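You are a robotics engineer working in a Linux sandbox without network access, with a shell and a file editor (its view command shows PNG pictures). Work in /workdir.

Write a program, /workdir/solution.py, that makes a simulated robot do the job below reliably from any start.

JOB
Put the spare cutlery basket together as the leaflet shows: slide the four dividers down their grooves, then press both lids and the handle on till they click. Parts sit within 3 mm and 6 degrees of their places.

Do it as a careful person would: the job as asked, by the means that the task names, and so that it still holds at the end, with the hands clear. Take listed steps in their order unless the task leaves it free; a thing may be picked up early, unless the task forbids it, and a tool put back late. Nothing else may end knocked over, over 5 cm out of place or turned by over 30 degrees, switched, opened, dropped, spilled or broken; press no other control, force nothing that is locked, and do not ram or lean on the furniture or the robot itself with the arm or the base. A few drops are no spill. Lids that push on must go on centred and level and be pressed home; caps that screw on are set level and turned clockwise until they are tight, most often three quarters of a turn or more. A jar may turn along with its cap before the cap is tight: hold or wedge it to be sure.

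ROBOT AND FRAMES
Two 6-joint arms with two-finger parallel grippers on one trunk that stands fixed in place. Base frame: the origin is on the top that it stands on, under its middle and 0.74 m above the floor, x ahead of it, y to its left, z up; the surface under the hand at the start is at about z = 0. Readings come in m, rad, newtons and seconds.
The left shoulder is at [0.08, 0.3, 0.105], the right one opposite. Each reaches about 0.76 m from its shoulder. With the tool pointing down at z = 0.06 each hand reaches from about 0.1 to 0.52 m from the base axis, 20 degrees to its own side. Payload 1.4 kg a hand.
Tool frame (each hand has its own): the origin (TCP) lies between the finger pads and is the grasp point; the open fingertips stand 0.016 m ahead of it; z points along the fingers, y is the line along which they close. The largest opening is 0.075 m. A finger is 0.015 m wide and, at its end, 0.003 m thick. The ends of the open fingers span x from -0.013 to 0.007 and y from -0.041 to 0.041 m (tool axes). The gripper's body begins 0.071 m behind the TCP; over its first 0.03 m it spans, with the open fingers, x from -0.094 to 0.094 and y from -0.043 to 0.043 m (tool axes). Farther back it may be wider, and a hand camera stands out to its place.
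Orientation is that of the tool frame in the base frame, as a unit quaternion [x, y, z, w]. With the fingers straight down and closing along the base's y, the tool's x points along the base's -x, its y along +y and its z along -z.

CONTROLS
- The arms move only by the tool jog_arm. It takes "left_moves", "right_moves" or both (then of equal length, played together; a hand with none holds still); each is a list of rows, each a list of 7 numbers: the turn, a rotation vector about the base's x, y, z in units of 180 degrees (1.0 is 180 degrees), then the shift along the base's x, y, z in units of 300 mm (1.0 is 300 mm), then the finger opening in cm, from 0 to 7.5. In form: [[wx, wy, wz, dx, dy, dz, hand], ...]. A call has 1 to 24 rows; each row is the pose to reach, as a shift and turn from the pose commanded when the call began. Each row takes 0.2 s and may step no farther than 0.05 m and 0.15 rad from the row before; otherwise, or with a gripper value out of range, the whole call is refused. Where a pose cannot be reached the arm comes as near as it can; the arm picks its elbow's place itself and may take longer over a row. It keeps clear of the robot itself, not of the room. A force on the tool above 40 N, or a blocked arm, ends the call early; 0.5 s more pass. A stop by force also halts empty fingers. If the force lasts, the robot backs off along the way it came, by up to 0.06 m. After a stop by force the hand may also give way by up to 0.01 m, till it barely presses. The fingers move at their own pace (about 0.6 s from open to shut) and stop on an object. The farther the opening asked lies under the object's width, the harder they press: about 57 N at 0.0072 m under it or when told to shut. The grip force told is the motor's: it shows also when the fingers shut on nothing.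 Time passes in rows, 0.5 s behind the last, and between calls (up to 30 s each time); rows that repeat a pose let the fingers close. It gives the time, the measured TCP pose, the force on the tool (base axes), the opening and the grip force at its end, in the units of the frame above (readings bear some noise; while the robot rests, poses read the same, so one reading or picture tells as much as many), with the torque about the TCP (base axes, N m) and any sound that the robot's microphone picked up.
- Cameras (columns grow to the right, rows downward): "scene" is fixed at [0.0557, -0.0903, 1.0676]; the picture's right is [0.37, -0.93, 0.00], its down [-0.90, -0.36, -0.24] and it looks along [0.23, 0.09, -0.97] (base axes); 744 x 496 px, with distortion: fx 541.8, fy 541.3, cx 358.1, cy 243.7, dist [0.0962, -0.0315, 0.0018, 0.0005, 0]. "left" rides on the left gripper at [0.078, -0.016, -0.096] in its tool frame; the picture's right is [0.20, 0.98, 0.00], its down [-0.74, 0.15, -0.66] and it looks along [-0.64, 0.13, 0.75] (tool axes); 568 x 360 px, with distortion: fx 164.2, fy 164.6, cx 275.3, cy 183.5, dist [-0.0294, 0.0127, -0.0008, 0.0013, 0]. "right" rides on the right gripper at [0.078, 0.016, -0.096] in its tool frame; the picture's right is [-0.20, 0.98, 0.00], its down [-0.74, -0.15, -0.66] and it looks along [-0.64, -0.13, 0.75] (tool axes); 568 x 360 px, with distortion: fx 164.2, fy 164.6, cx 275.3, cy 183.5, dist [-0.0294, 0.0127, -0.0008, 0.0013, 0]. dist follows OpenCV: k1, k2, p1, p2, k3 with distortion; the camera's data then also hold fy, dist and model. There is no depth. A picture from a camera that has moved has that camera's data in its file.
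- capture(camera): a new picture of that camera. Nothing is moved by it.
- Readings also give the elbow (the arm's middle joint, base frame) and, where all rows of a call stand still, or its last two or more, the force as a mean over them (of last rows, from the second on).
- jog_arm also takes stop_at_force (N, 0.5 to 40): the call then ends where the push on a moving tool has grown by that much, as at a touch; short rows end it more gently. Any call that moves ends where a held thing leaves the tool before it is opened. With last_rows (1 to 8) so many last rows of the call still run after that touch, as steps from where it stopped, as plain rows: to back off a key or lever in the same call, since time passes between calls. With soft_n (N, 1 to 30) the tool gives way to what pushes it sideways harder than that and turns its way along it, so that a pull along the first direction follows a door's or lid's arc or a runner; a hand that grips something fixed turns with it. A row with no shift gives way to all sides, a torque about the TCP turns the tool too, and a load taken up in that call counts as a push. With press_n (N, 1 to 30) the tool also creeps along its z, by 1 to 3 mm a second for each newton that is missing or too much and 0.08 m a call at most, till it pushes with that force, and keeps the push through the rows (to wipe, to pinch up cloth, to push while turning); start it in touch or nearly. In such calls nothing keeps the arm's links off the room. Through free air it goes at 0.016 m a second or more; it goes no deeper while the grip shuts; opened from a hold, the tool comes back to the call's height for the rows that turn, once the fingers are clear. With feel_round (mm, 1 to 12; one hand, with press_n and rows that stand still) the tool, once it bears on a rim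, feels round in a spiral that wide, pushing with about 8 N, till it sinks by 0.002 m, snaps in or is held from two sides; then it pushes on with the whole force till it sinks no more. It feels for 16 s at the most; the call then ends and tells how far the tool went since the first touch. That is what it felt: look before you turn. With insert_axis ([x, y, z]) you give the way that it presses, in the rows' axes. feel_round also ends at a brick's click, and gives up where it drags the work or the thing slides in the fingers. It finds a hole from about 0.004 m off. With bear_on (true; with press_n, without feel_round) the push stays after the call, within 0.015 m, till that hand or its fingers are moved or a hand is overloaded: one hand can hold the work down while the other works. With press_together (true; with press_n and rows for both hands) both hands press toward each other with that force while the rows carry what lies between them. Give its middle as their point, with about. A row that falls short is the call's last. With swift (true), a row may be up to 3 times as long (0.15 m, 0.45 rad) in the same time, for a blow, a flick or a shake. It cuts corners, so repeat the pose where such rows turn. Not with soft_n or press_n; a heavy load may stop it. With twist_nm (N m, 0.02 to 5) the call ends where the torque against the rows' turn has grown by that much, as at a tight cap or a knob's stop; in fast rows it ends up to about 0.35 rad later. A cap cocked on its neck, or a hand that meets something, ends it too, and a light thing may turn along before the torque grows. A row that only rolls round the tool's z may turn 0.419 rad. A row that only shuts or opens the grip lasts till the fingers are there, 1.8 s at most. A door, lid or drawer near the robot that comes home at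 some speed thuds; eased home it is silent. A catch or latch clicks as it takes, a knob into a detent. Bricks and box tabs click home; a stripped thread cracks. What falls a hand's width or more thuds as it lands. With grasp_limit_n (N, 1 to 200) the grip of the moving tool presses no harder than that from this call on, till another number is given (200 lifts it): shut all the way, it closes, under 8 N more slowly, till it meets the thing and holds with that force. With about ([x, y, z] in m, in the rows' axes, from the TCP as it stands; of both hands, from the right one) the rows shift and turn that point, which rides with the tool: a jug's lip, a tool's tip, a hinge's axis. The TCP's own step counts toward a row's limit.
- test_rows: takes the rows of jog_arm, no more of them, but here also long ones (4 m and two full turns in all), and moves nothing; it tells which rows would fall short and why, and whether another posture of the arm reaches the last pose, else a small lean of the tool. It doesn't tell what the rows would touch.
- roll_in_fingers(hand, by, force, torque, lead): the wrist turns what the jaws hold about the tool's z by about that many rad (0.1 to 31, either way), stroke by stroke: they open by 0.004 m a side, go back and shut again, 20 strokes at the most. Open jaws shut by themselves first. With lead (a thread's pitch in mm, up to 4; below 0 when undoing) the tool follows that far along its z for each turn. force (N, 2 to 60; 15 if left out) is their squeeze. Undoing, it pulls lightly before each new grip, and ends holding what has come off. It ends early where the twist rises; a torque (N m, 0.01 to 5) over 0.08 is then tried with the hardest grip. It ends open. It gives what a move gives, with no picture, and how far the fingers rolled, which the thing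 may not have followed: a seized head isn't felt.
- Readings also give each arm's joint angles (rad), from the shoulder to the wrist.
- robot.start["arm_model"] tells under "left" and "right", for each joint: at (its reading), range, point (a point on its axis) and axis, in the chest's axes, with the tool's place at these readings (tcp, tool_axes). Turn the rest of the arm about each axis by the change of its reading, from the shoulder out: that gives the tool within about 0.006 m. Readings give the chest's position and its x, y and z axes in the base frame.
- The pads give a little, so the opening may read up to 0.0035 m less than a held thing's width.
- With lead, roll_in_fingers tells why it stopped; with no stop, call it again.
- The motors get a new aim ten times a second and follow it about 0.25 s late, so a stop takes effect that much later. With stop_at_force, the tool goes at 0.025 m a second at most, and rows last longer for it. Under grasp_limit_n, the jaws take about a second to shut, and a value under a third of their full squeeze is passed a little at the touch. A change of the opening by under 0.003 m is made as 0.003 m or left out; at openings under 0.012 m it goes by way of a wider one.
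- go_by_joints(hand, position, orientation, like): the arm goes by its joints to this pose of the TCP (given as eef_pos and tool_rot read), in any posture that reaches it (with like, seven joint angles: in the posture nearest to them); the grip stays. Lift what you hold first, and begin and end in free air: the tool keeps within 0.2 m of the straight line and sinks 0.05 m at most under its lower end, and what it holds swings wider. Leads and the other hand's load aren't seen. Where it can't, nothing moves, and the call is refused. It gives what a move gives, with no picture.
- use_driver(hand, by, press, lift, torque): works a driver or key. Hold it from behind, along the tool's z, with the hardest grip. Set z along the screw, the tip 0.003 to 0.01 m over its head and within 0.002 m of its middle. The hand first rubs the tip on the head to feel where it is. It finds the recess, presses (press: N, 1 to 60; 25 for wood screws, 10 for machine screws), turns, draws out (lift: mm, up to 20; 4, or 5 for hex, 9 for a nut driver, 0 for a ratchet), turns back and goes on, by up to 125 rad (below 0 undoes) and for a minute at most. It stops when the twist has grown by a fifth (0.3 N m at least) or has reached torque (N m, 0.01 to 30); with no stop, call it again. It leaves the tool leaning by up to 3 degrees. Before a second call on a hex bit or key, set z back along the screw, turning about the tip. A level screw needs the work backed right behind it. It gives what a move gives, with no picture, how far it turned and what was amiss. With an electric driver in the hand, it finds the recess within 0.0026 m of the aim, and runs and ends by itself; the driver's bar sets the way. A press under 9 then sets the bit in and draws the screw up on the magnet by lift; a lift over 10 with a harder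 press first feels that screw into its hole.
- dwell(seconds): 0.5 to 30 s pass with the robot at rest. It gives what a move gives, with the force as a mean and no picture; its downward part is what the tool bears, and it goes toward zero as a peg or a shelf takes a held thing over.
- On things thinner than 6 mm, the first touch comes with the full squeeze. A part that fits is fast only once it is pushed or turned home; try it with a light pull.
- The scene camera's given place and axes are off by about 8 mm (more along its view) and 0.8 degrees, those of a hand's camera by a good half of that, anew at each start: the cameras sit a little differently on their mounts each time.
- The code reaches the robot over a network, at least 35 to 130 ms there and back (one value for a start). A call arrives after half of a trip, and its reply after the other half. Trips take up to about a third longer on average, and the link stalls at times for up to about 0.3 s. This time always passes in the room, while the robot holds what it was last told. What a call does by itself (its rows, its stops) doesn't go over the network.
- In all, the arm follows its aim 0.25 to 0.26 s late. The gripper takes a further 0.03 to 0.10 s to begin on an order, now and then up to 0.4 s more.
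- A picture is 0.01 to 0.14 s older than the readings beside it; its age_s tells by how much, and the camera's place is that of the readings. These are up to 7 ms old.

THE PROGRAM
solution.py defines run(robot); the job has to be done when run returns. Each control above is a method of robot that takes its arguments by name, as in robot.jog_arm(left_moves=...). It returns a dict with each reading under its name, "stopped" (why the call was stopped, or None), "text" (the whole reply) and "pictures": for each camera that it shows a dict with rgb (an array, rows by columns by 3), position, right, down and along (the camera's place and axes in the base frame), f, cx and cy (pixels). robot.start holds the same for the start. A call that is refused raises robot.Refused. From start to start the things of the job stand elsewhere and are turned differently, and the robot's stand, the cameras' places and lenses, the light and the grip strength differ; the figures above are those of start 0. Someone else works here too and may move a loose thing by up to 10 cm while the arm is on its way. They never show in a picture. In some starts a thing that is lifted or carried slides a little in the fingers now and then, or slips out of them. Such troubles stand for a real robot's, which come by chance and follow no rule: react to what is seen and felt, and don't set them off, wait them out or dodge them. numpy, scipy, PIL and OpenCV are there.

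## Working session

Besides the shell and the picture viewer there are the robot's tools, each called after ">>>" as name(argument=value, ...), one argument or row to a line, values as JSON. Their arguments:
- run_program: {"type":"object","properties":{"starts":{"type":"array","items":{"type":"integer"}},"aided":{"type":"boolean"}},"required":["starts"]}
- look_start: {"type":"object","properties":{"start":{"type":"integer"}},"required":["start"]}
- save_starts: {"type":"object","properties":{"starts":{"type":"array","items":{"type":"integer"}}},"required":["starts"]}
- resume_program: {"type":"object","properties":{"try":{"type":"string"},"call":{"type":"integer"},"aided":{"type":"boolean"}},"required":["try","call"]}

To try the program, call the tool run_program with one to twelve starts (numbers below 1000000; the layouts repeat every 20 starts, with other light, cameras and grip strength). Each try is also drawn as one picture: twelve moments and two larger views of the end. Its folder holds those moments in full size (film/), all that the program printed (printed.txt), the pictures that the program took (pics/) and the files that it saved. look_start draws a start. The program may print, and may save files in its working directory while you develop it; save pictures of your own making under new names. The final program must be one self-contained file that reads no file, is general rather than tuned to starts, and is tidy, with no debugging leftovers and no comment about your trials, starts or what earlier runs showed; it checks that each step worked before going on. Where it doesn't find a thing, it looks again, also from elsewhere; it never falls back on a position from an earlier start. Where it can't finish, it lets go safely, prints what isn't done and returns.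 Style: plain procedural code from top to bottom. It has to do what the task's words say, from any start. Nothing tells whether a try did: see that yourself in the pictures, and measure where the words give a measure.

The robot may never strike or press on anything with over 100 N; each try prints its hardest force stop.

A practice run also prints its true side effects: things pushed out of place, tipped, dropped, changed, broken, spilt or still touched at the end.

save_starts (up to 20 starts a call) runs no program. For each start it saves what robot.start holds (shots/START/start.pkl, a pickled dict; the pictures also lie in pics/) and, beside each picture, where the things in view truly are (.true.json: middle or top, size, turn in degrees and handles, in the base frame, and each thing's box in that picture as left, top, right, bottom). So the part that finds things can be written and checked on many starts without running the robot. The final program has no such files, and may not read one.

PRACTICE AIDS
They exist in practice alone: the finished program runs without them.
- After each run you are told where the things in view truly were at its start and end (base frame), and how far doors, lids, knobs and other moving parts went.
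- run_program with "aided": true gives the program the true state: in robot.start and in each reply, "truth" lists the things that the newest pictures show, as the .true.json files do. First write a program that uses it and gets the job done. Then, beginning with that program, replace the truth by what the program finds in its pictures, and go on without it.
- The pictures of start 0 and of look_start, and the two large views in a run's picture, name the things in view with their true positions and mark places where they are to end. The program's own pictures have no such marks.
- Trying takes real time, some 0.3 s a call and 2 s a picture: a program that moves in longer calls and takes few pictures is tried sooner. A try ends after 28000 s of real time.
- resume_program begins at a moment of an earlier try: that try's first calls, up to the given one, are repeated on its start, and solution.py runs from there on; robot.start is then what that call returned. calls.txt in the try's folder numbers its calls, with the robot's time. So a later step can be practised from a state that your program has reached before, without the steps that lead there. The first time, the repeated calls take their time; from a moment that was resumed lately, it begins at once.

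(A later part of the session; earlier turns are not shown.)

View /workdir/v/scenes0.png

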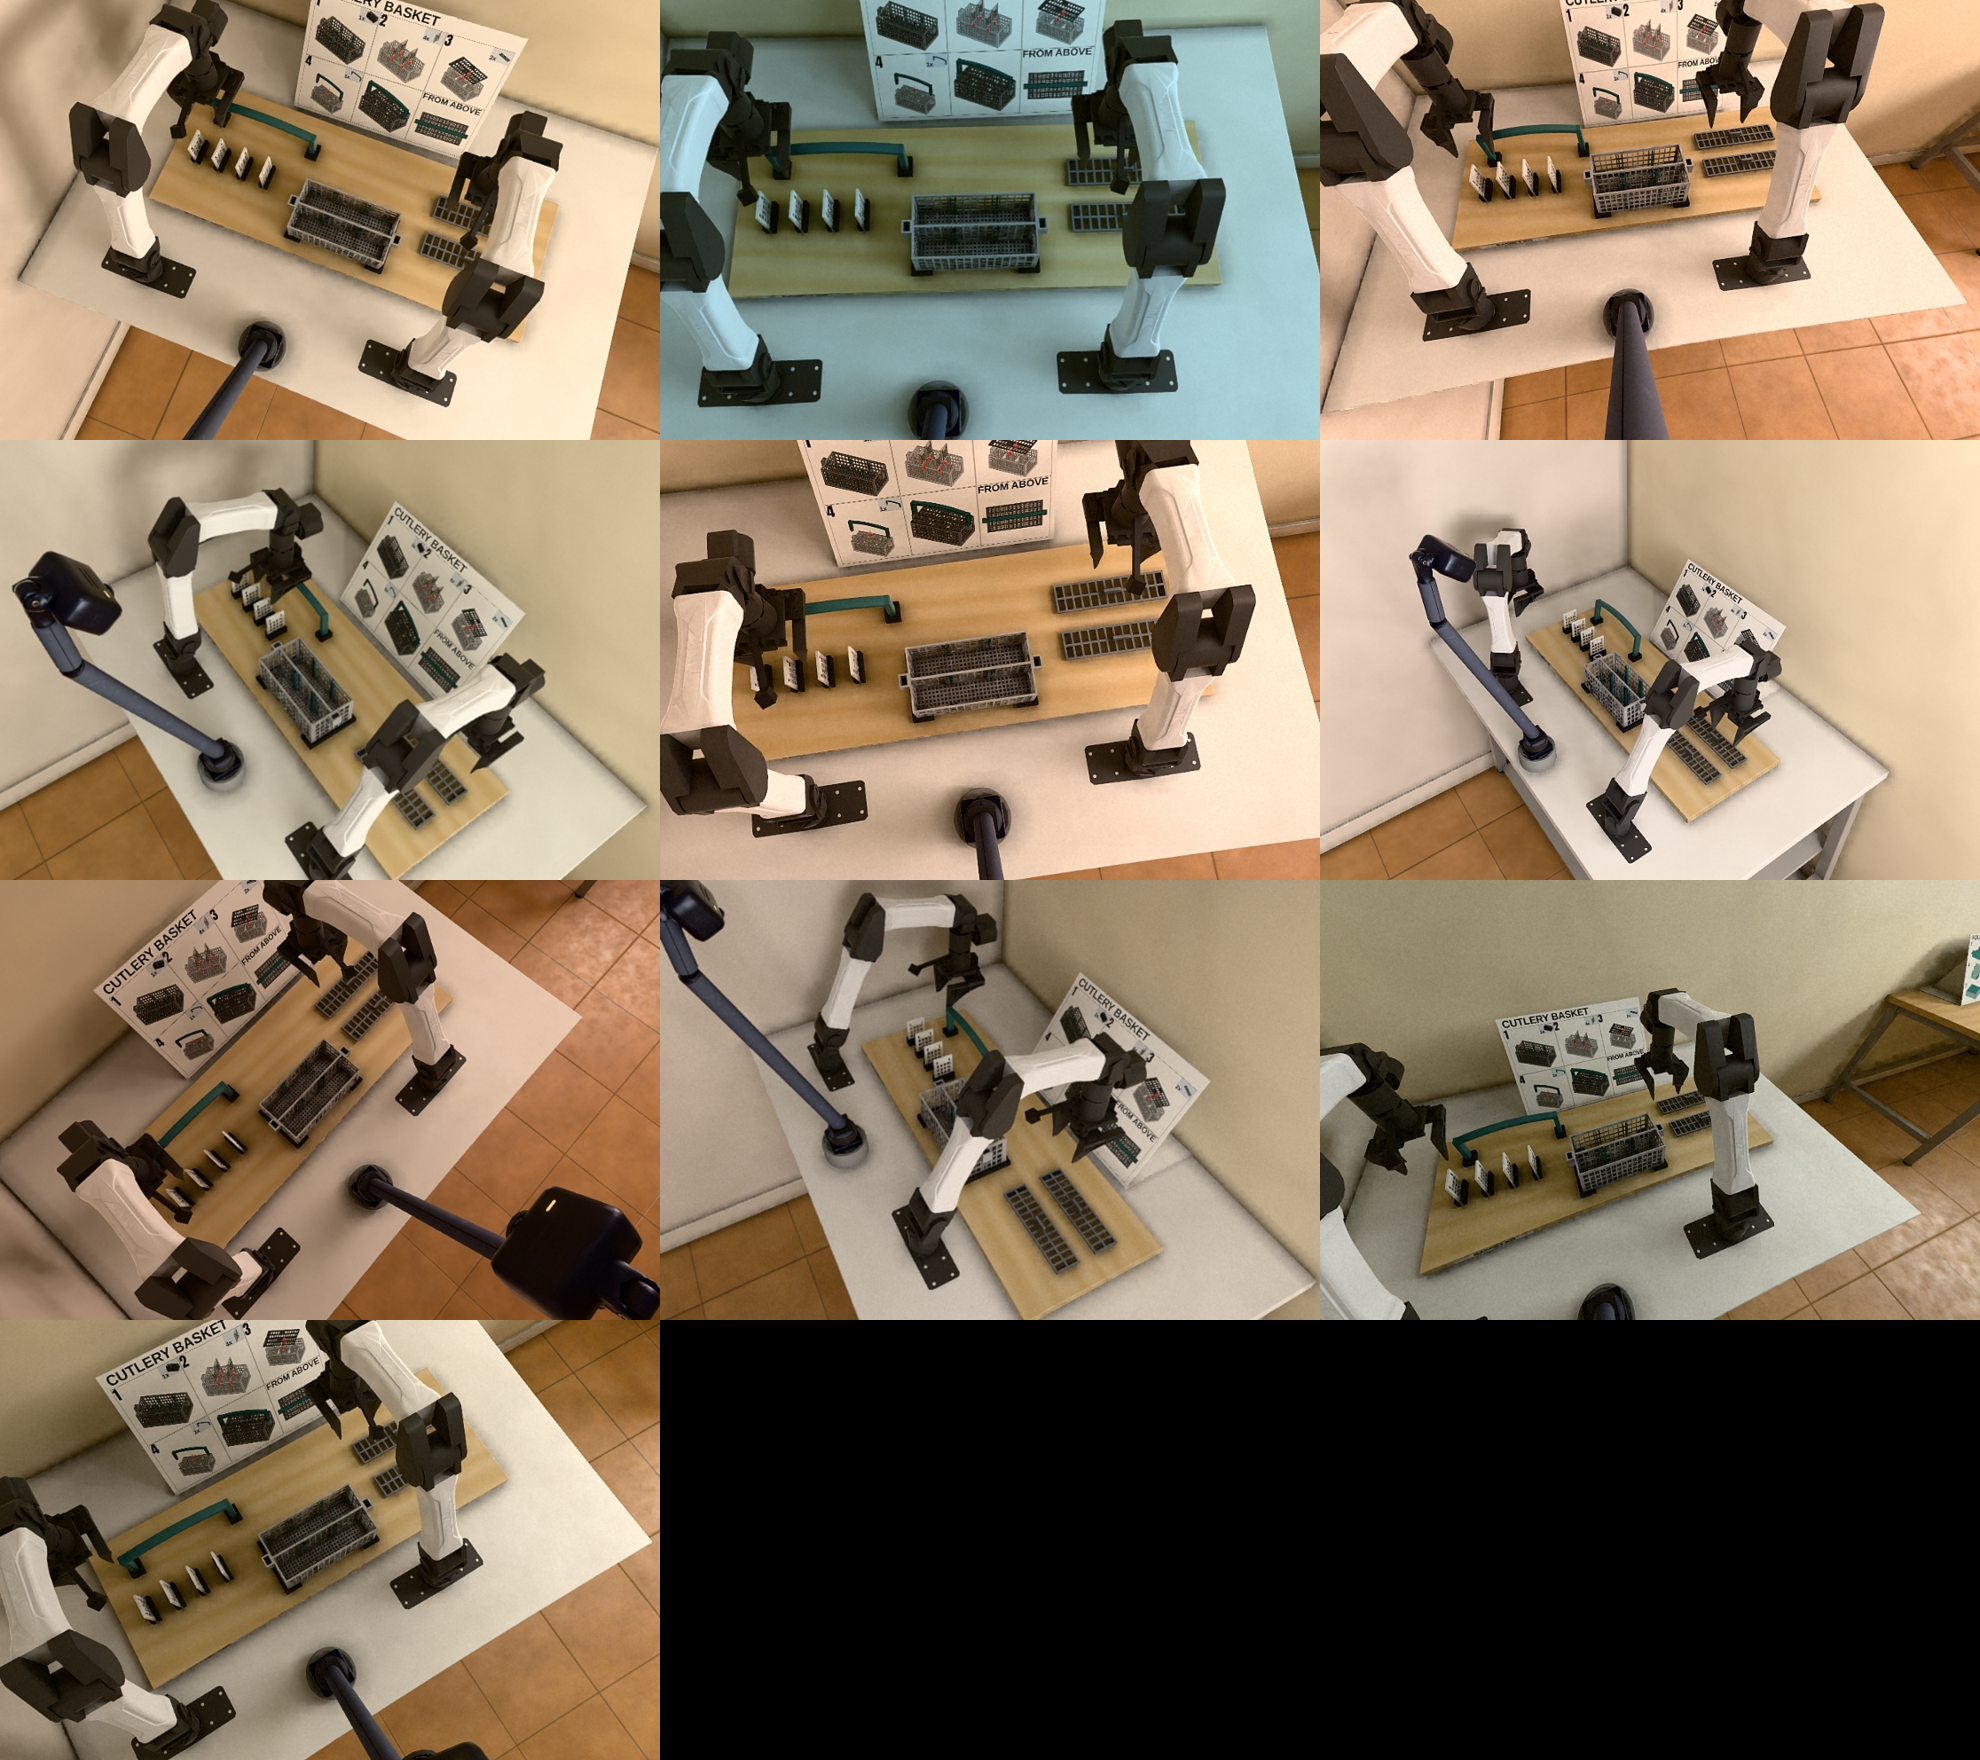

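View /workdir/v/scenes1.png

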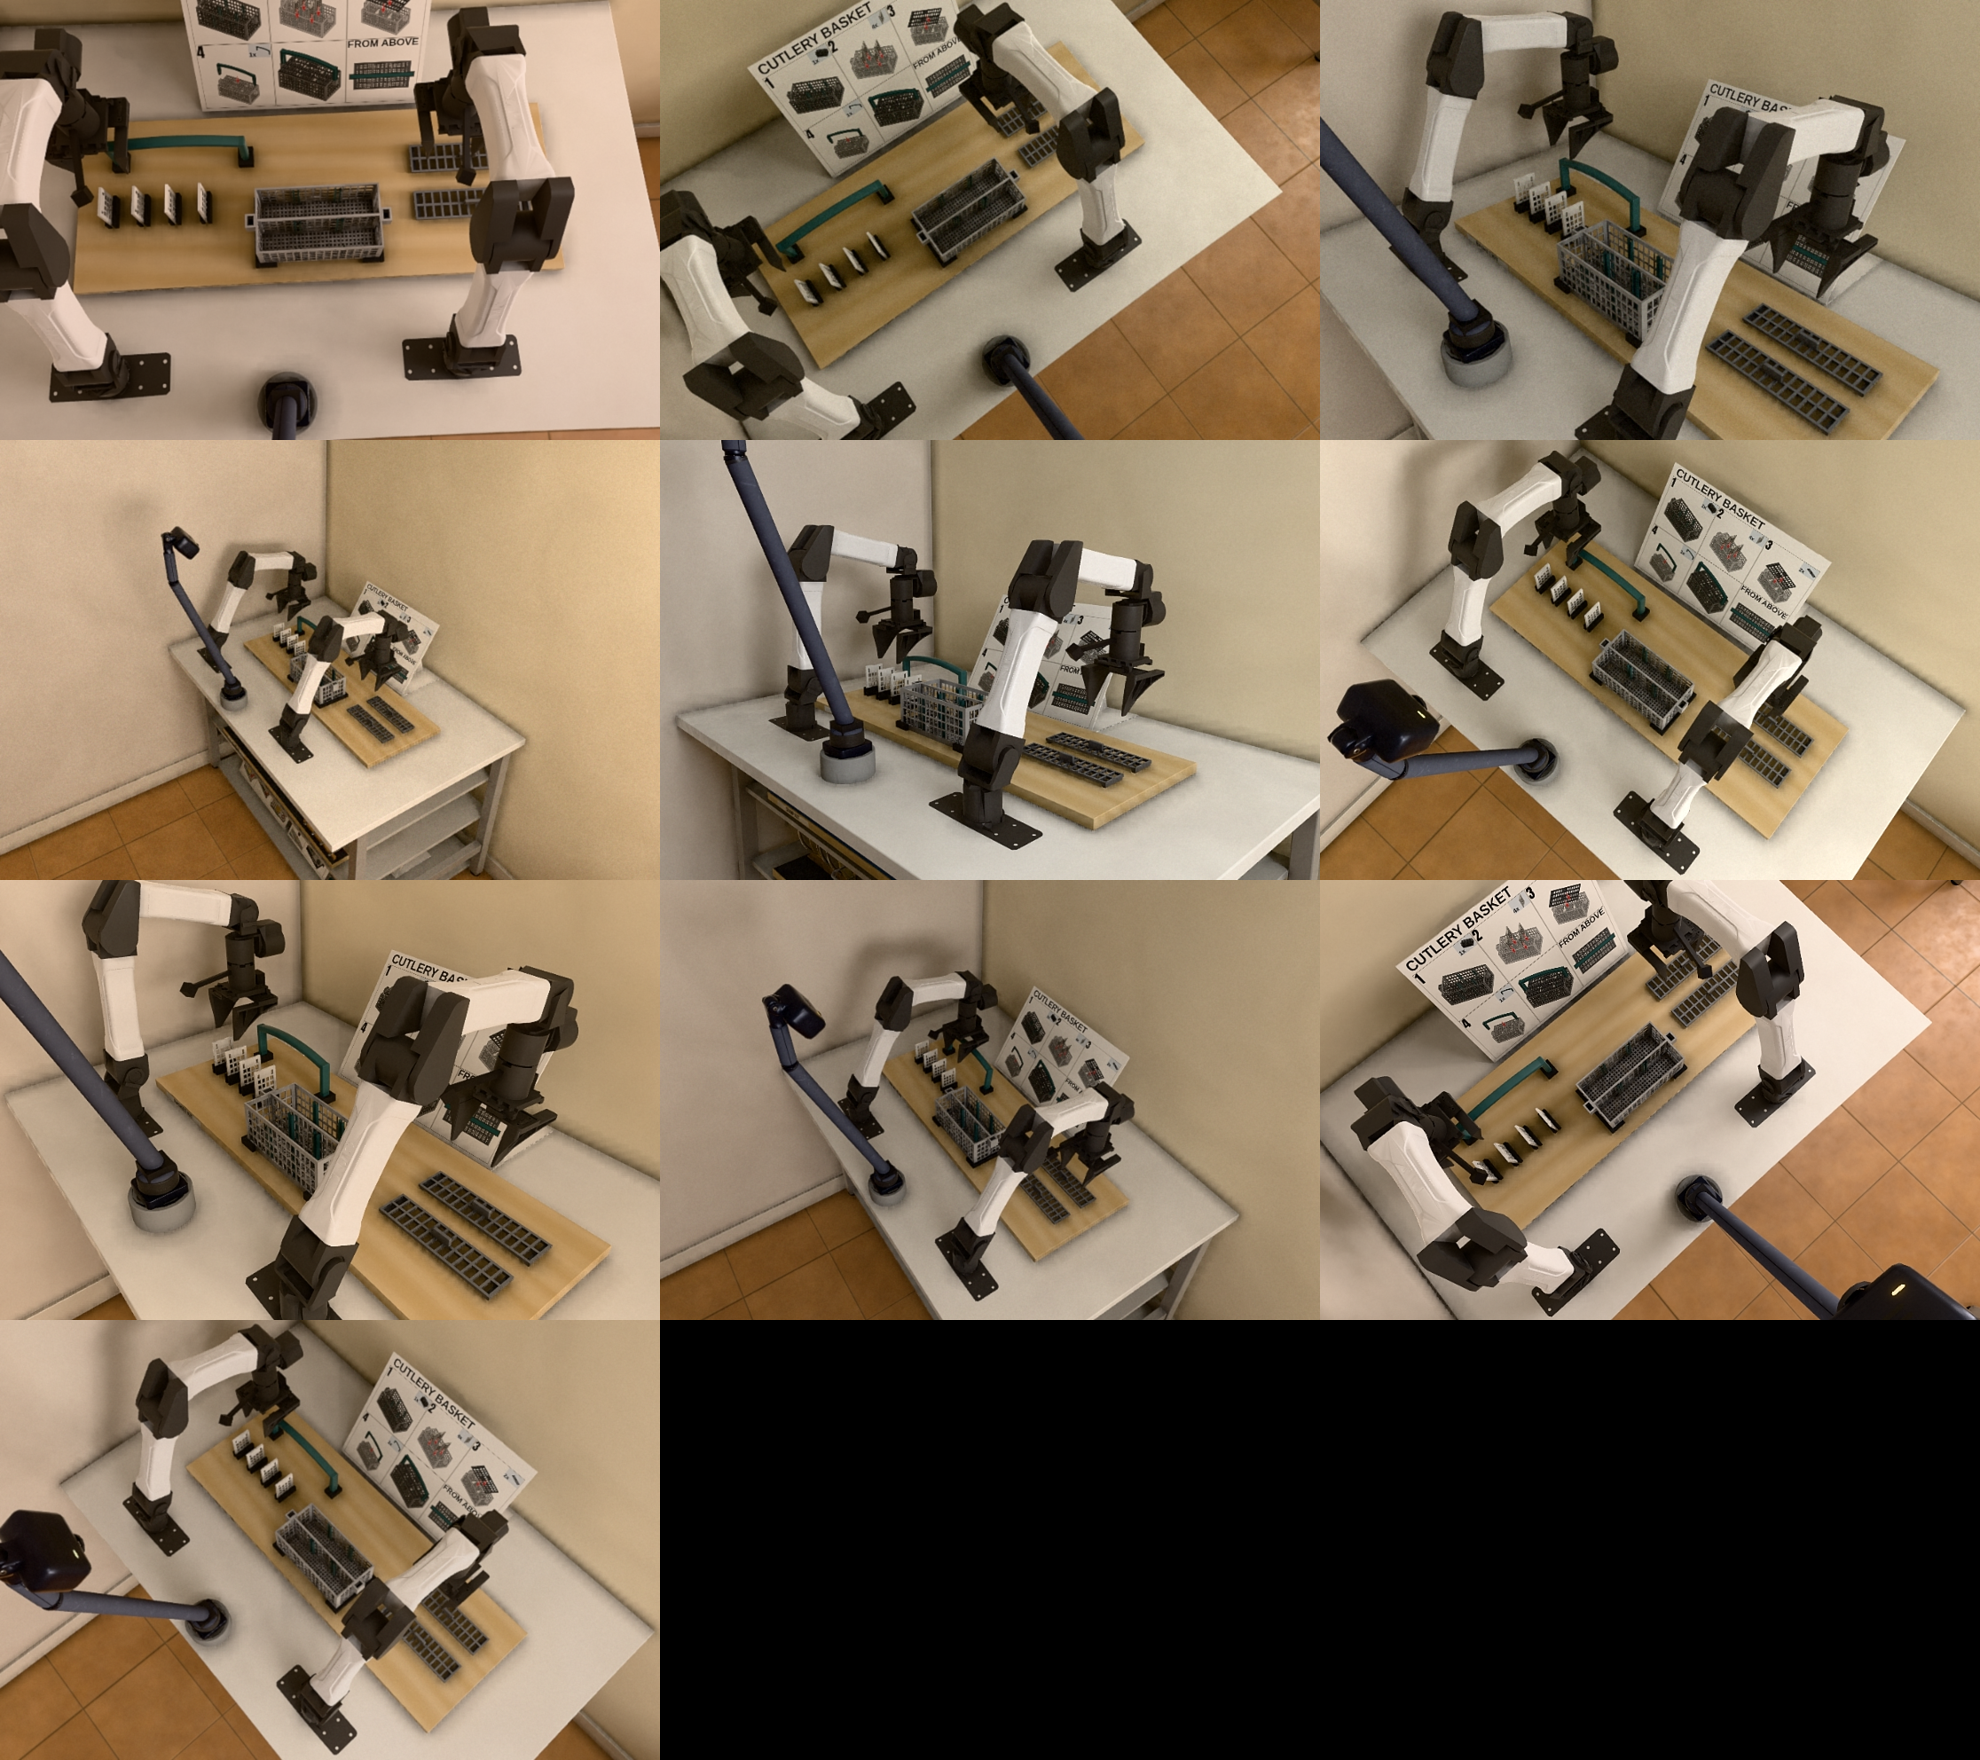

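```bash
cd /workdir; python3 -c "
from PIL import Image
def crop(s,box,k,cam='scene'):
    im=Image.open(f'shots/{s}/pics/000_{cam}.png').crop(box)
    return im.resize((im.width*k,im.height*k),Image.LANCZOS)
crop(4,(150,0,470,150),5).save('v/a.png')
crop(16,(150,150,420,380),5).save('v/b.png')
crop(10,(260,190,460,320),7).save('v/c.png')
"
```

```text
(no output)
```

View /workdir/v/a.png

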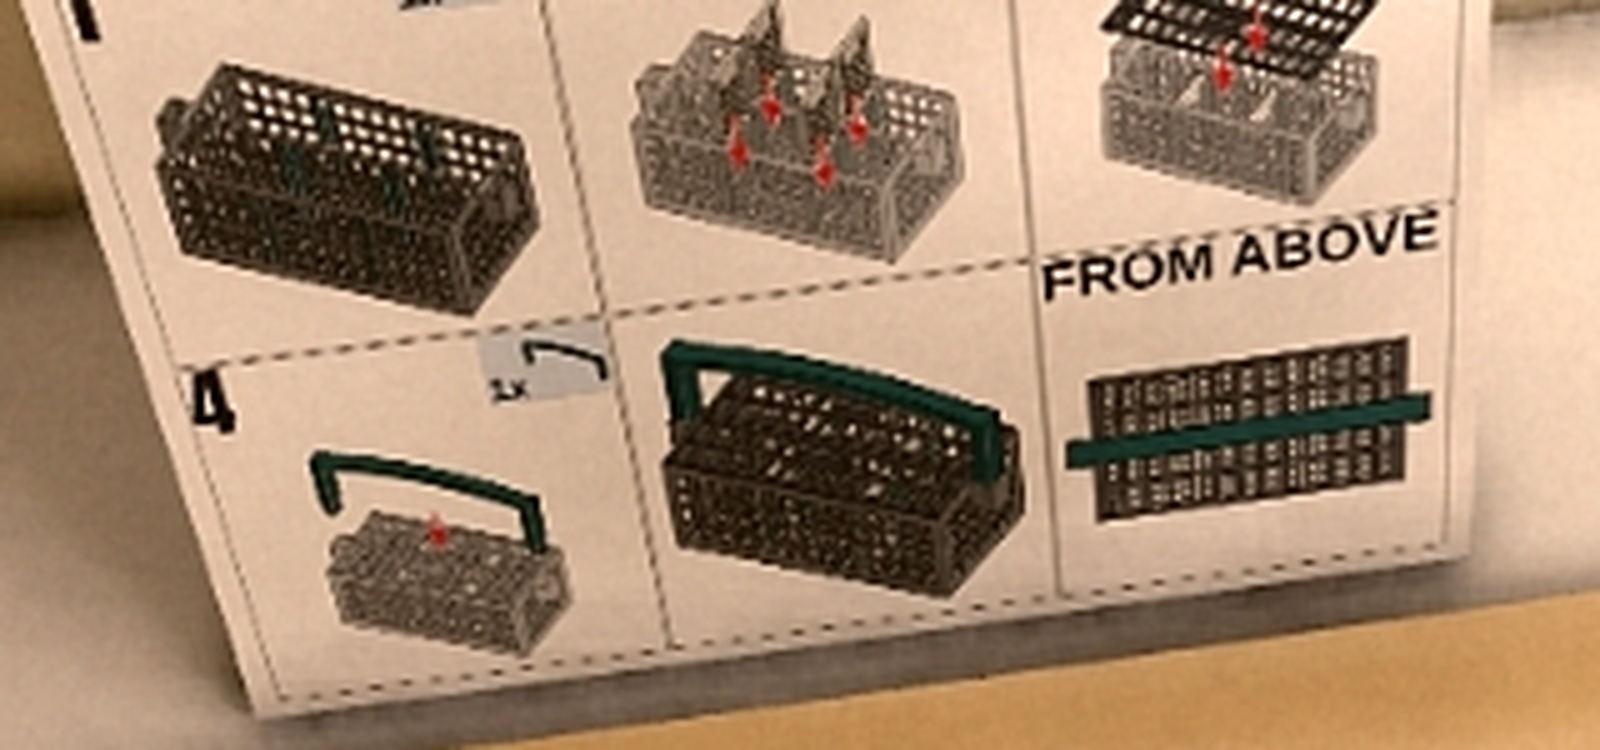

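View /workdir/v/b.png

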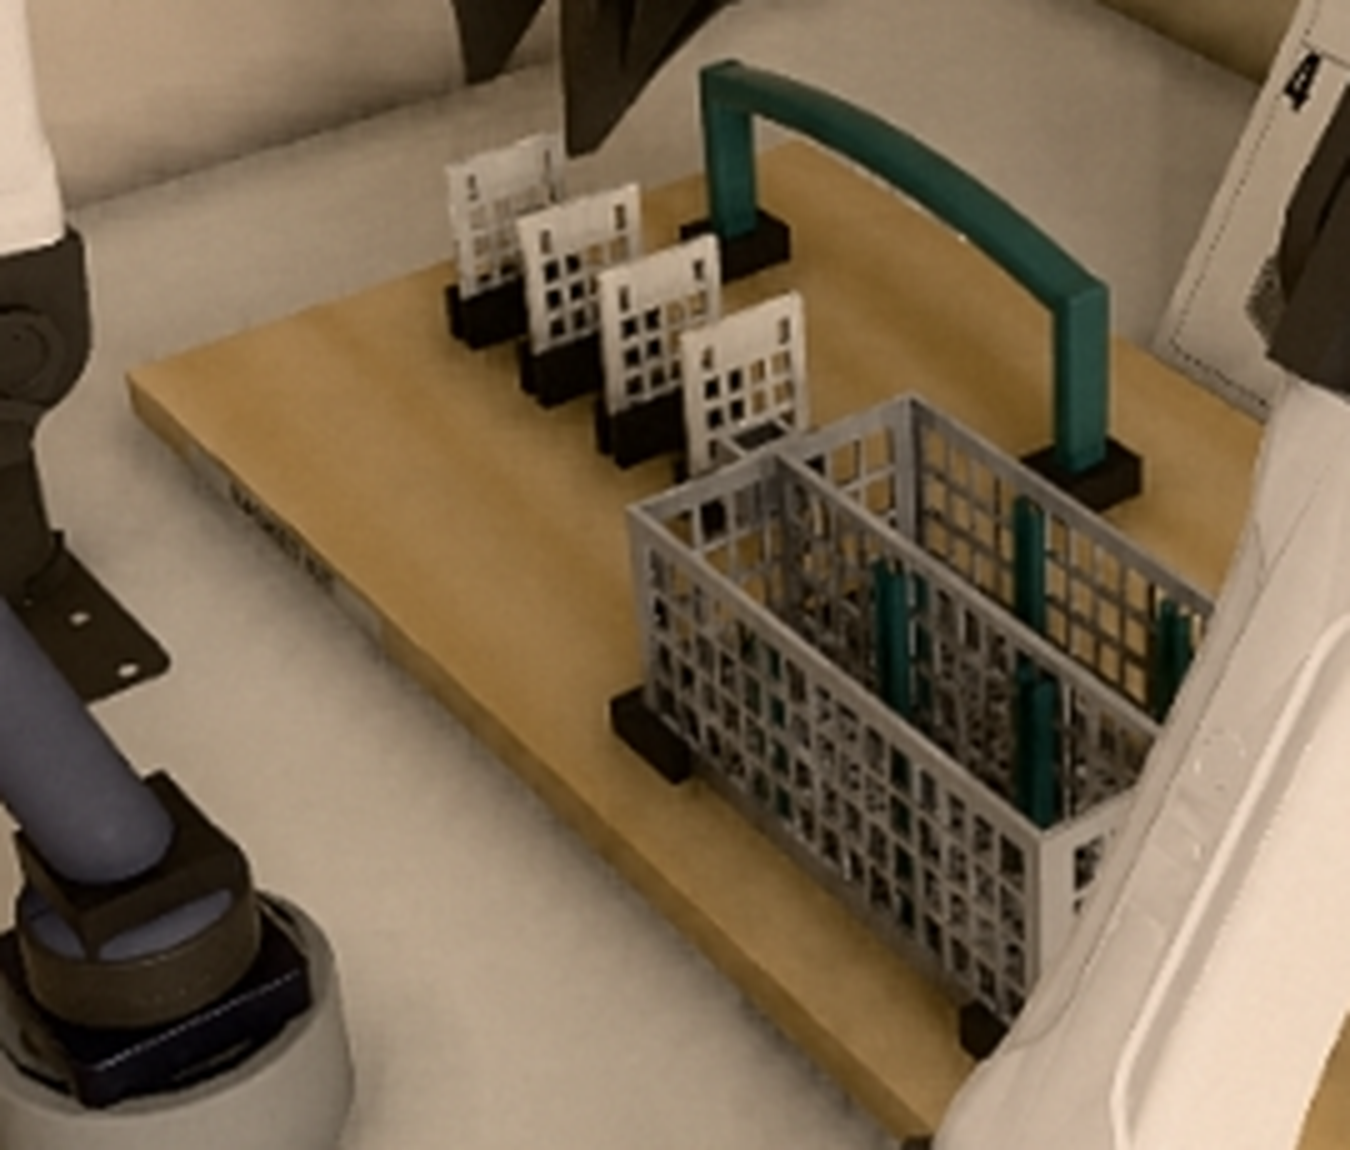

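View /workdir/v/c.png

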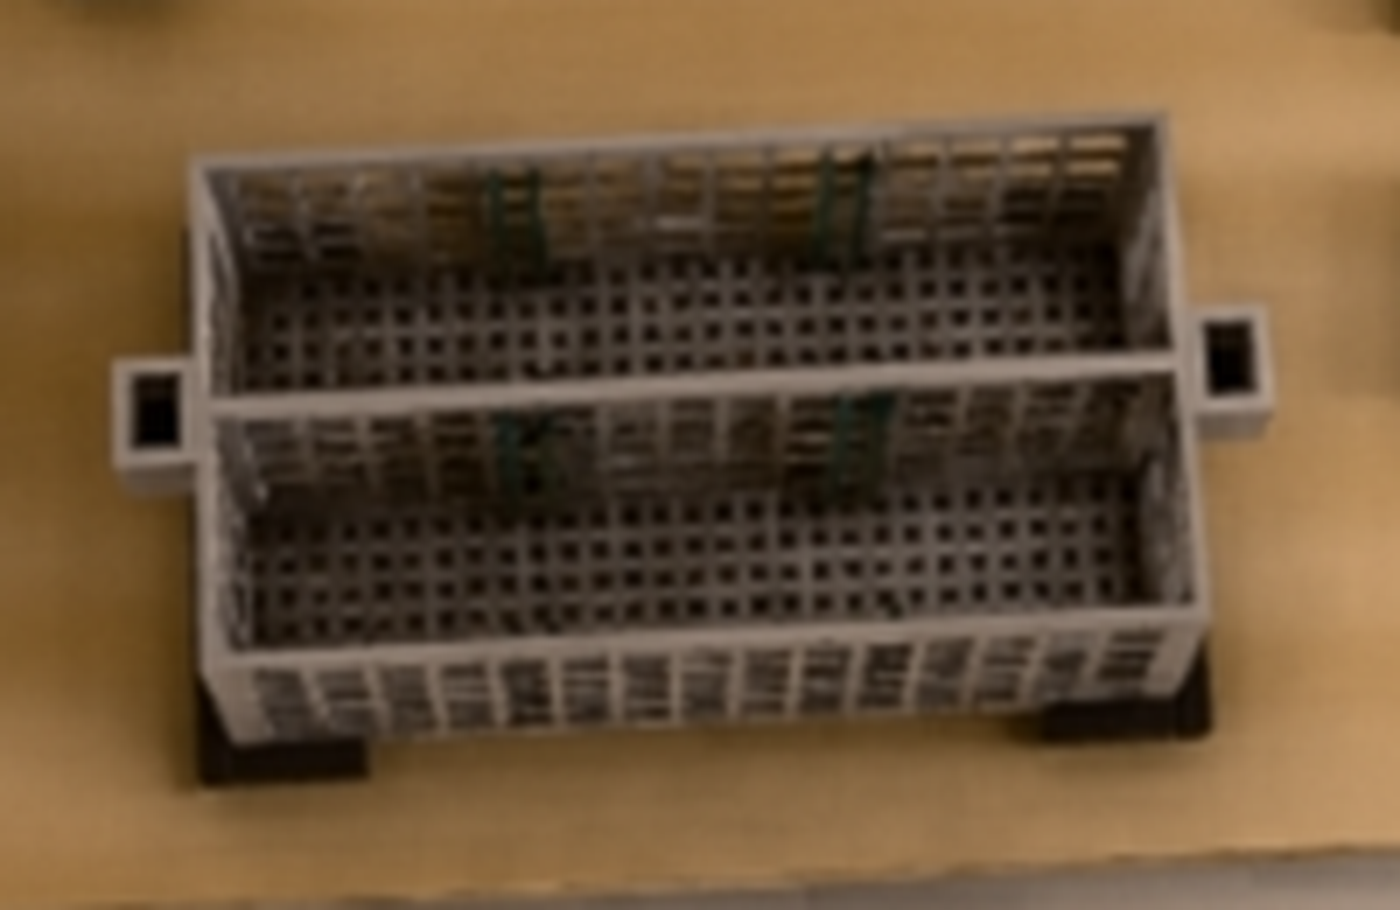

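```bash
cd /workdir; cat > solution.py <<'EOF'
import numpy as np, pickle
from scipy.spatial.transform import Rotation as Rot
DOWN=np.array([[-1,0,0],[0,1,0],[0,0,-1.]])
def Ry(yaw,pitch=0,roll=0):
    return Rot.from_euler('z',yaw,degrees=True).as_matrix()@Rot.from_euler('y',pitch,degrees=True).as_matrix()@Rot.from_euler('x',roll,degrees=True).as_matrix()@DOWN
def run(robot):
    st=robot.start
    cmd={h:[np.array(st[h+'_eef_pos']),Rot.from_quat(st[h+'_tool_rot']).as_matrix()] for h in('left','right')}
    log=[]
    def move(h,p,R,g=7.5,hold=2):
        p0,R0=cmd[h]; dp=np.array(p)-p0; w=Rot.from_matrix(R@R0.T).as_rotvec()
        n=int(max(1,np.ceil(np.linalg.norm(dp)/0.025),np.ceil(np.linalg.norm(w)/0.1)))
        n=min(n,22)
        rows=[list(w*k/n/np.pi)+list(dp*k/n/0.3)+[g] for k in range(1,n+1)]
        rows+= [rows[-1]]*hold
        r=robot.jog_arm(**{h+'_moves':rows})
        cmd[h]=[np.array(p),R]
        e=Rot.from_matrix(Rot.from_quat(r[h+'_tool_rot']).as_matrix()@R.T).as_rotvec(degrees=True)
        print(h,np.round(p,3),'err mm',np.round((np.array(r[h+'_eef_pos'])-p)*1e3,1),'deg',np.round(e,1),r['stopped'],list(r['pictures']),r[h+'_contact_force'])
        return r
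    def shot(h,r):
        c=robot.capture(camera=h)
        log.append(dict(h=h,r={k:v for k,v in r.items() if k!='pictures'},c=c,cmd=cmd[h]))
        return c
    r=move('left',[0.397,0.296,0.2],Ry(0)); print(r['text']); print(r.keys())
    c=shot('left',r); print(c['text']); print(c.keys())
    r=move('right',[0.397,-0.296,0.2],Ry(0)); shot('right',r)
    for p,R in [([0.40,0.22,0.18],Ry(0)),([0.343,0.135,0.15],Ry(0)),([0.343,0.135,0.15],Ry(-45)),([0.343,0.05,0.16],Ry(-90)),([0.293,-0.03,0.16],Ry(-90)),
                ([0.293,-0.065,0.145],Ry(-90)),([0.293,-0.065,0.145],Ry(-45)),([0.32,-0.03,0.145],Ry(0)),([0.265,-0.03,0.145],Ry(0)),([0.265,-0.1,0.145],Ry(0)),([0.32,-0.1,0.20],Ry(0)),([0.36,-0.065,0.15],Ry(0,25)),([0.36,0.2,0.2],Ry(0))]:
        r=move('left',p,R); shot('left',r)
    for p,R in [([0.40,-0.345,0.12],Ry(0)),([0.328,-0.345,0.08],Ry(0)),([0.328,-0.345,0.08],Ry(45)),([0.328,-0.345,0.08],Ry(90)),([0.37,-0.345,0.16],Ry(90)),([0.293,-0.15,0.16],Ry(90)),([0.293,-0.065,0.16],Ry(90)),([0.35,-0.3,0.2],Ry(45))]:
        r=move('right',p,R); shot('right',r)
    pickle.dump(log,open('log.pkl','wb'))
EOF
```

```text
(no output)
```

>>> run_program(
  starts=[0],
  aided=true,
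)

```text
start 0: the program ran to its end; ended at 47 s after 46 calls; force stops 0; side effects: none; picture: runs/003_start0/film.png
truly, at the start (base frame, m): basket divider middle [0.343, 0.135, 0.061], turned -90.0 degrees; basket divider middle [0.343, 0.19, 0.061], turned -90.0 degrees; basket divider middle [0.343, 0.245, 0.061], turned -90.0 degrees; basket divider middle [0.343, 0.3, 0.061], turned -90.0 degrees; grid lid middle [0.328, -0.345, 0.035], turned -90.0 degrees; grid lid middle [0.418, -0.345, 0.035], turned -90.0 degrees; bow handle middle [0.438, 0.175, 0.073], turned -90.0 degrees; basket shell middle [0.293, -0.065, 0.067], turned -90.0 degrees; basket kit board middle [0.363, -0.065, 0.022], turned -90.0 degrees; basket leaflet middle [0.644, -0.056, 0.133], turned -88.0 degrees
truly, at the end (base frame, m): basket divider middle [0.255, 0.201, 0.061], turned -91.0 degrees; basket divider middle [0.258, 0.256, 0.061], turned -91.0 degrees; basket divider middle [0.259, 0.311, 0.061], turned -91.0 degrees; basket divider middle [0.26, 0.366, 0.061], turned -91.0 degrees; grid lid middle [0.237, -0.279, 0.035], turned -90.0 degrees; grid lid middle [0.339, -0.277, 0.035], turned -84.0 degrees; bow handle middle [0.357, 0.239, 0.073], turned -91.0 degrees; basket shell middle [0.204, 0.001, 0.067], turned -90.0 degrees; basket kit board middle [0.274, 0.0, 0.022], turned -91.0 degrees; basket leaflet middle [0.644, -0.056, 0.133], turned -88.0 degrees
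rque', 'right_finger_gap', 'right_grip_force', 'right_joint angles', 'right_elbow', "left joints allow a turn about the tool's z of", 'chest position', 'chest axes', 'truth', 'pictures'])
taken
dict_keys(['stopped', 'text', 'taken', 'truth', 'pictures'])
right [ 0.397 -0.296  0.2  ] err mm [ -2.6  -0.8 -56.3] deg [ 0.2  1.9 -0.1] None [] [-2.2, -0.3, -3.2]
left [0.4  0.22 0.18] err mm [ -2.    1.6 -48.5] deg [-0.2  0.8 -0.2] None [] [-1.7, 0.7, -0.4]
left [0.343 0.135 0.15 ] err mm [ 20.4  34.  -35. ] deg [ 5.3 -4.7  1.3] None [] [5.8, 9.5, 10.3]
left [0.343 0.135 0.15 ] err mm [ 42.7  25.9 -30.5] deg [  4.9 -10.9   1.1] None [] [8.1, 6.1, 9.2]
left [0.343 0.05  0.16 ] err mm [ -0.6   3.3 -49.9] deg [ 1.7 -0.2  0.2] None [] [-0.9, 1.4, -0.2]
left [ 0.293 -0.03   0.16 ] err mm [ 20.   36.8 -32.1] deg [ 7.2 -4.3 -0.8] None [] [2.1, 11.4, 2.0]
left [ 0.293 -0.065  0.145] err mm [ 25.5  54.2 -24.7] deg [ 6.5 -5.7 -0.6] None [] [7.6, 2.8, 7.0]
left [ 0.293 -0.065  0.145] err mm [ 19.3  58.5 -25. ] deg [  7.2  -3.8 -24. ] None [] [-11.2, 29.1, -4.2]
left [ 0.32  -0.03   0.145] err mm [-17.6  42.2 -33.4] deg [  3.9   3.5 -21.6] None [] [-2.3, 2.6, 3.7]
left [ 0.265 -0.03   0.145] err mm [ 26.2  39.9 -31.8] deg [  2.5  -5.1 -17.9] None [] [9.9, 3.9, 7.9]
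left [ 0.265 -0.1    0.145] err mm [ 23.3  59.3 -31.9] deg [  6.8  -5.3 -18.7] None [] [0.3, 13.3, 1.3]
left [ 0.32 -0.1   0.2 ] err mm [-31.7  59.3 -87.1] deg [  6.1  -4.8 -18.4] None [] [4.5, 5.7, 5.1]
left [ 0.36  -0.065  0.15 ] err mm [-72.   24.6 -38.6] deg [ -0.1 -26.6 -18.8] None [] [6.6, -0.3, 6.8]
left [0.36 0.2  0.2 ] err mm [-93.2  -4.3 -57. ] deg [  3.2 -22.5 -19.7] None [] [0.7, -2.5, 1.6]
right [ 0.4   -0.345  0.12 ] err mm [ -2.4   0.  -52.1] deg [ 0.2  1.4 -0.3] None [] [0.2, 0.7, 0.7]
right [ 0.328 -0.345  0.08 ] err mm [ 31.2  -0.6 -33.2] deg [-1.  -6.9  0.7] None [] [4.5, 2.4, 11.4]
right [ 0.328 -0.345  0.08 ] err mm [ 12.3 -12.  -35.6] deg [-4.6 -3.3 -2.1] None [] [2.2, -1.0, 11.0]
right [ 0.328 -0.345  0.08 ] err mm [ 70.    4.9 -28. ] deg [  0.8 -17.2  -3.4] None [] [14.6, 1.6, 6.8]
right [ 0.37  -0.345  0.16 ] err mm [ -3.5   1.4 -55.3] deg [-0.7 -0.1 -0.6] None [] [-2.4, 0.2, -0.5]
right [ 0.293 -0.15   0.16 ] err mm [  9.4 -42.  -34. ] deg [-11.   -4.1   1.3] None [] [3.0, -11.5, 5.0]
right [ 0.293 -0.065  0.16 ] err mm [ -6.7 -58.  -36.3] deg [-15.4   0.7   2.4] None [] [0.9, -11.0, 3.1]
right [ 0.35 -0.3   0.2 ] err mm [ -3.1  -0.8 -54.5] deg [-1.5  1.1  0. ] None [] [-2.9, -1.3, -2.4]
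```

```bash
cd /workdir; ls runs/003_start0 runs/003_start0/*/ | head -80; head -80 runs/003_start0/printed.txt | cut -c1-400; head -12 runs/003_start0/calls.txt | cut -c1-600
```

```text
runs/003_start0:
calls.txt
film
film.png
log.pkl
pics
printed.txt
solution.py

runs/003_start0/film/:
00_0s.png
01_6s.png
02_12s.png
03_12s.png
04_19s.png
05_24s.png
06_30s.png
07_37s.png
08_42s.png
09_42s.png
10_47s.png
11_47s.png

runs/003_start0/pics/:
000_left.json
000_left.png
000_right.json
000_right.png
000_scene.json
000_scene.png
002_left.json
002_left.png
004_right.json
004_right.png
006_left.json
006_left.png
009_left.json
009_left.png
011_left.json
011_left.png
014_left.json
014_left.png
016_left.json
016_left.png
018_left.json
018_left.png
020_left.json
020_left.png
023_left.json
023_left.png
025_left.json
025_left.png
027_left.json
027_left.png
029_left.json
029_left.png
032_left.json
032_left.png
034_left.json
034_left.png
037_right.json
037_right.png
039_right.json
039_right.png
041_right.json
041_right.png
044_right.json
044_right.png
046_right.json
046_right.png
048_right.json
048_right.png
051_right.json
051_right.png
053_right.json
053_right.png
left [0.397 0.296 0.2  ] err mm [ -1.3   0.  -52.1] deg [ 0.   0.9 -0.1] None [] [-2.7, -0.3, -2.8]
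t: 1.0
left_eef_pos: [0.3957, 0.296, 0.1479]
left_tool_rot: [0.001, 1.0, 0.0, -0.008]
left_contact_force: [-2.7, -0.3, -2.8]
left_wrist_torque: [-0.04, -0.03, -0.02]
left_finger_gap: 0.075
left_grip_force: 0.0
left_joint angles: [0.01, 0.452, 0.0, 1.18, 1.525, 1.569, 0.009]
left_elbow: [0.195, 0.2991, 0.3429]
left hand out of reach, approached as far as the arm can: row 2 (row 2: joint 4 at its end (1 is at the shoulder); short by 0.006 m and 0.0 rad)
right_eef_pos: [0.3939, -0.2965, 0.1219]
right_tool_rot: [0.001, 1.0, 0.002, -0.024]
right_contact_force: [0.0, -0.4, 0.4]
right_wrist_torque: [0.02, 0.01, -0.02]
right_finger_gap: 0.075
right_grip_force: 0.1
right_joint angles: [0.007, 0.464, 0.0, 1.274, 1.452, 1.567, 0.009]
right_elbow: [0.198, -0.299, 0.341]
left joints allow a turn about the tool's z of: [2.094, -2.094]
chest position: [-0.0, -0.0001, 0.105]
chest axes: [[1.0, 0.0, 0.0], [0.0, 1.0, 0.0], [0.0, 0.0, 1.0]]
dict_keys(['stopped', 'text', 't', 'left_eef_pos', 'left_tool_rot', 'left_contact_force', 'left_wrist_torque', 'left_finger_gap', 'left_grip_force', 'left_joint angles', 'left_elbow', 'left hand out of reach, approached as far as the arm can', 'right_eef_pos', 'right_tool_rot', 'right_contact_force', 'right_wrist_torque', 'right_finger_gap', 'right_grip_force', 'right_joint angles', 'right_elbow',
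taken
dict_keys(['stopped', 'text', 'taken', 'truth', 'pictures'])
right [ 0.397 -0.296  0.2  ] err mm [ -2.6  -0.8 -56.3] deg [ 0.2  1.9 -0.1] None [] [-2.2, -0.3, -3.2]
left [0.4  0.22 0.18] err mm [ -2.    1.6 -48.5] deg [-0.2  0.8 -0.2] None [] [-1.7, 0.7, -0.4]
left [0.343 0.135 0.15 ] err mm [ 20.4  34.  -35. ] deg [ 5.3 -4.7  1.3] None [] [5.8, 9.5, 10.3]
left [0.343 0.135 0.15 ] err mm [ 42.7  25.9 -30.5] deg [  4.9 -10.9   1.1] None [] [8.1, 6.1, 9.2]
left [0.343 0.05  0.16 ] err mm [ -0.6   3.3 -49.9] deg [ 1.7 -0.2  0.2] None [] [-0.9, 1.4, -0.2]
left [ 0.293 -0.03   0.16 ] err mm [ 20.   36.8 -32.1] deg [ 7.2 -4.3 -0.8] None [] [2.1, 11.4, 2.0]
left [ 0.293 -0.065  0.145] err mm [ 25.5  54.2 -24.7] deg [ 6.5 -5.7 -0.6] None [] [7.6, 2.8, 7.0]
left [ 0.293 -0.065  0.145] err mm [ 19.3  58.5 -25. ] deg [  7.2  -3.8 -24. ] None [] [-11.2, 29.1, -4.2]
left [ 0.32  -0.03   0.145] err mm [-17.6  42.2 -33.4] deg [  3.9   3.5 -21.6] None [] [-2.3, 2.6, 3.7]
left [ 0.265 -0.03   0.145] err mm [ 26.2  39.9 -31.8] deg [  2.5  -5.1 -17.9] None [] [9.9, 3.9, 7.9]
left [ 0.265 -0.1    0.145] err mm [ 23.3  59.3 -31.9] deg [  6.8  -5.3 -18.7] None [] [0.3, 13.3, 1.3]
left [ 0.32 -0.1   0.2 ] err mm [-31.7  59.3 -87.1] deg [  6.1  -4.8 -18.4] None [] [4.5, 5.7, 5.1]
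left [ 0.36  -0.065  0.15 ] err mm [-72.   24.6 -38.6] deg [ -0.1 -26.6 -18.8] None [] [6.6, -0.3, 6.8]
left [0.36 0.2  0.2 ] err mm [-93.2  -4.3 -57. ] deg [  3.2 -22.5 -19.7] None [] [0.7, -2.5, 1.6]
right [ 0.4   -0.345  0.12 ] err mm [ -2.4   0.  -52.1] deg [ 0.2  1.4 -0.3] None [] [0.2, 0.7, 0.7]
right [ 0.328 -0.345  0.08 ] err mm [ 31.2  -0.6 -33.2] deg [-1.  -6.9  0.7] None [] [4.5, 2.4, 11.4]
right [ 0.328 -0.345  0.08 ] err mm [ 12.3 -12.  -35.6] deg [-4.6 -3.3 -2.1] None [] [2.2, -1.0, 11.0]
right [ 0.328 -0.345  0.08 ] err mm [ 70.    4.9 -28. ] deg [  0.8 -17.2  -3.4] None [] [14.6, 1.6, 6.8]
right [ 0.37  -0.345  0.16 ] err mm [ -3.5   1.4 -55.3] deg [-0.7 -0.1 -0.6] None [] [-2.4, 0.2, -0.5]
right [ 0.293 -0.15   0.16 ] err mm [  9.4 -42.  -34. ] deg [-11.   -4.1   1.3] None [] [3.0, -11.5, 5.0]
right [ 0.293 -0.065  0.16 ] err mm [ -6.7 -58.  -36.3] deg [-15.4   0.7   2.4] None [] [0.9, -11.0, 3.1]
right [ 0.35 -0.3   0.2 ] err mm [ -3.1  -0.8 -54.5] deg [-1.5  1.1  0. ] None [] [-2.9, -1.3, -2.4]
1 1.0 s jog_arm
2 1.1 s capture
3 2.2 s jog_arm
4 2.3 s capture
5 4.1 s jog_arm
6 4.2 s capture
7 6.2 s jog_arm
8 6.3 s capture
9 9.0 s jog_arm
10 9.1 s capture
11 11.7 s jog_arm
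12 11.8 s capture
```

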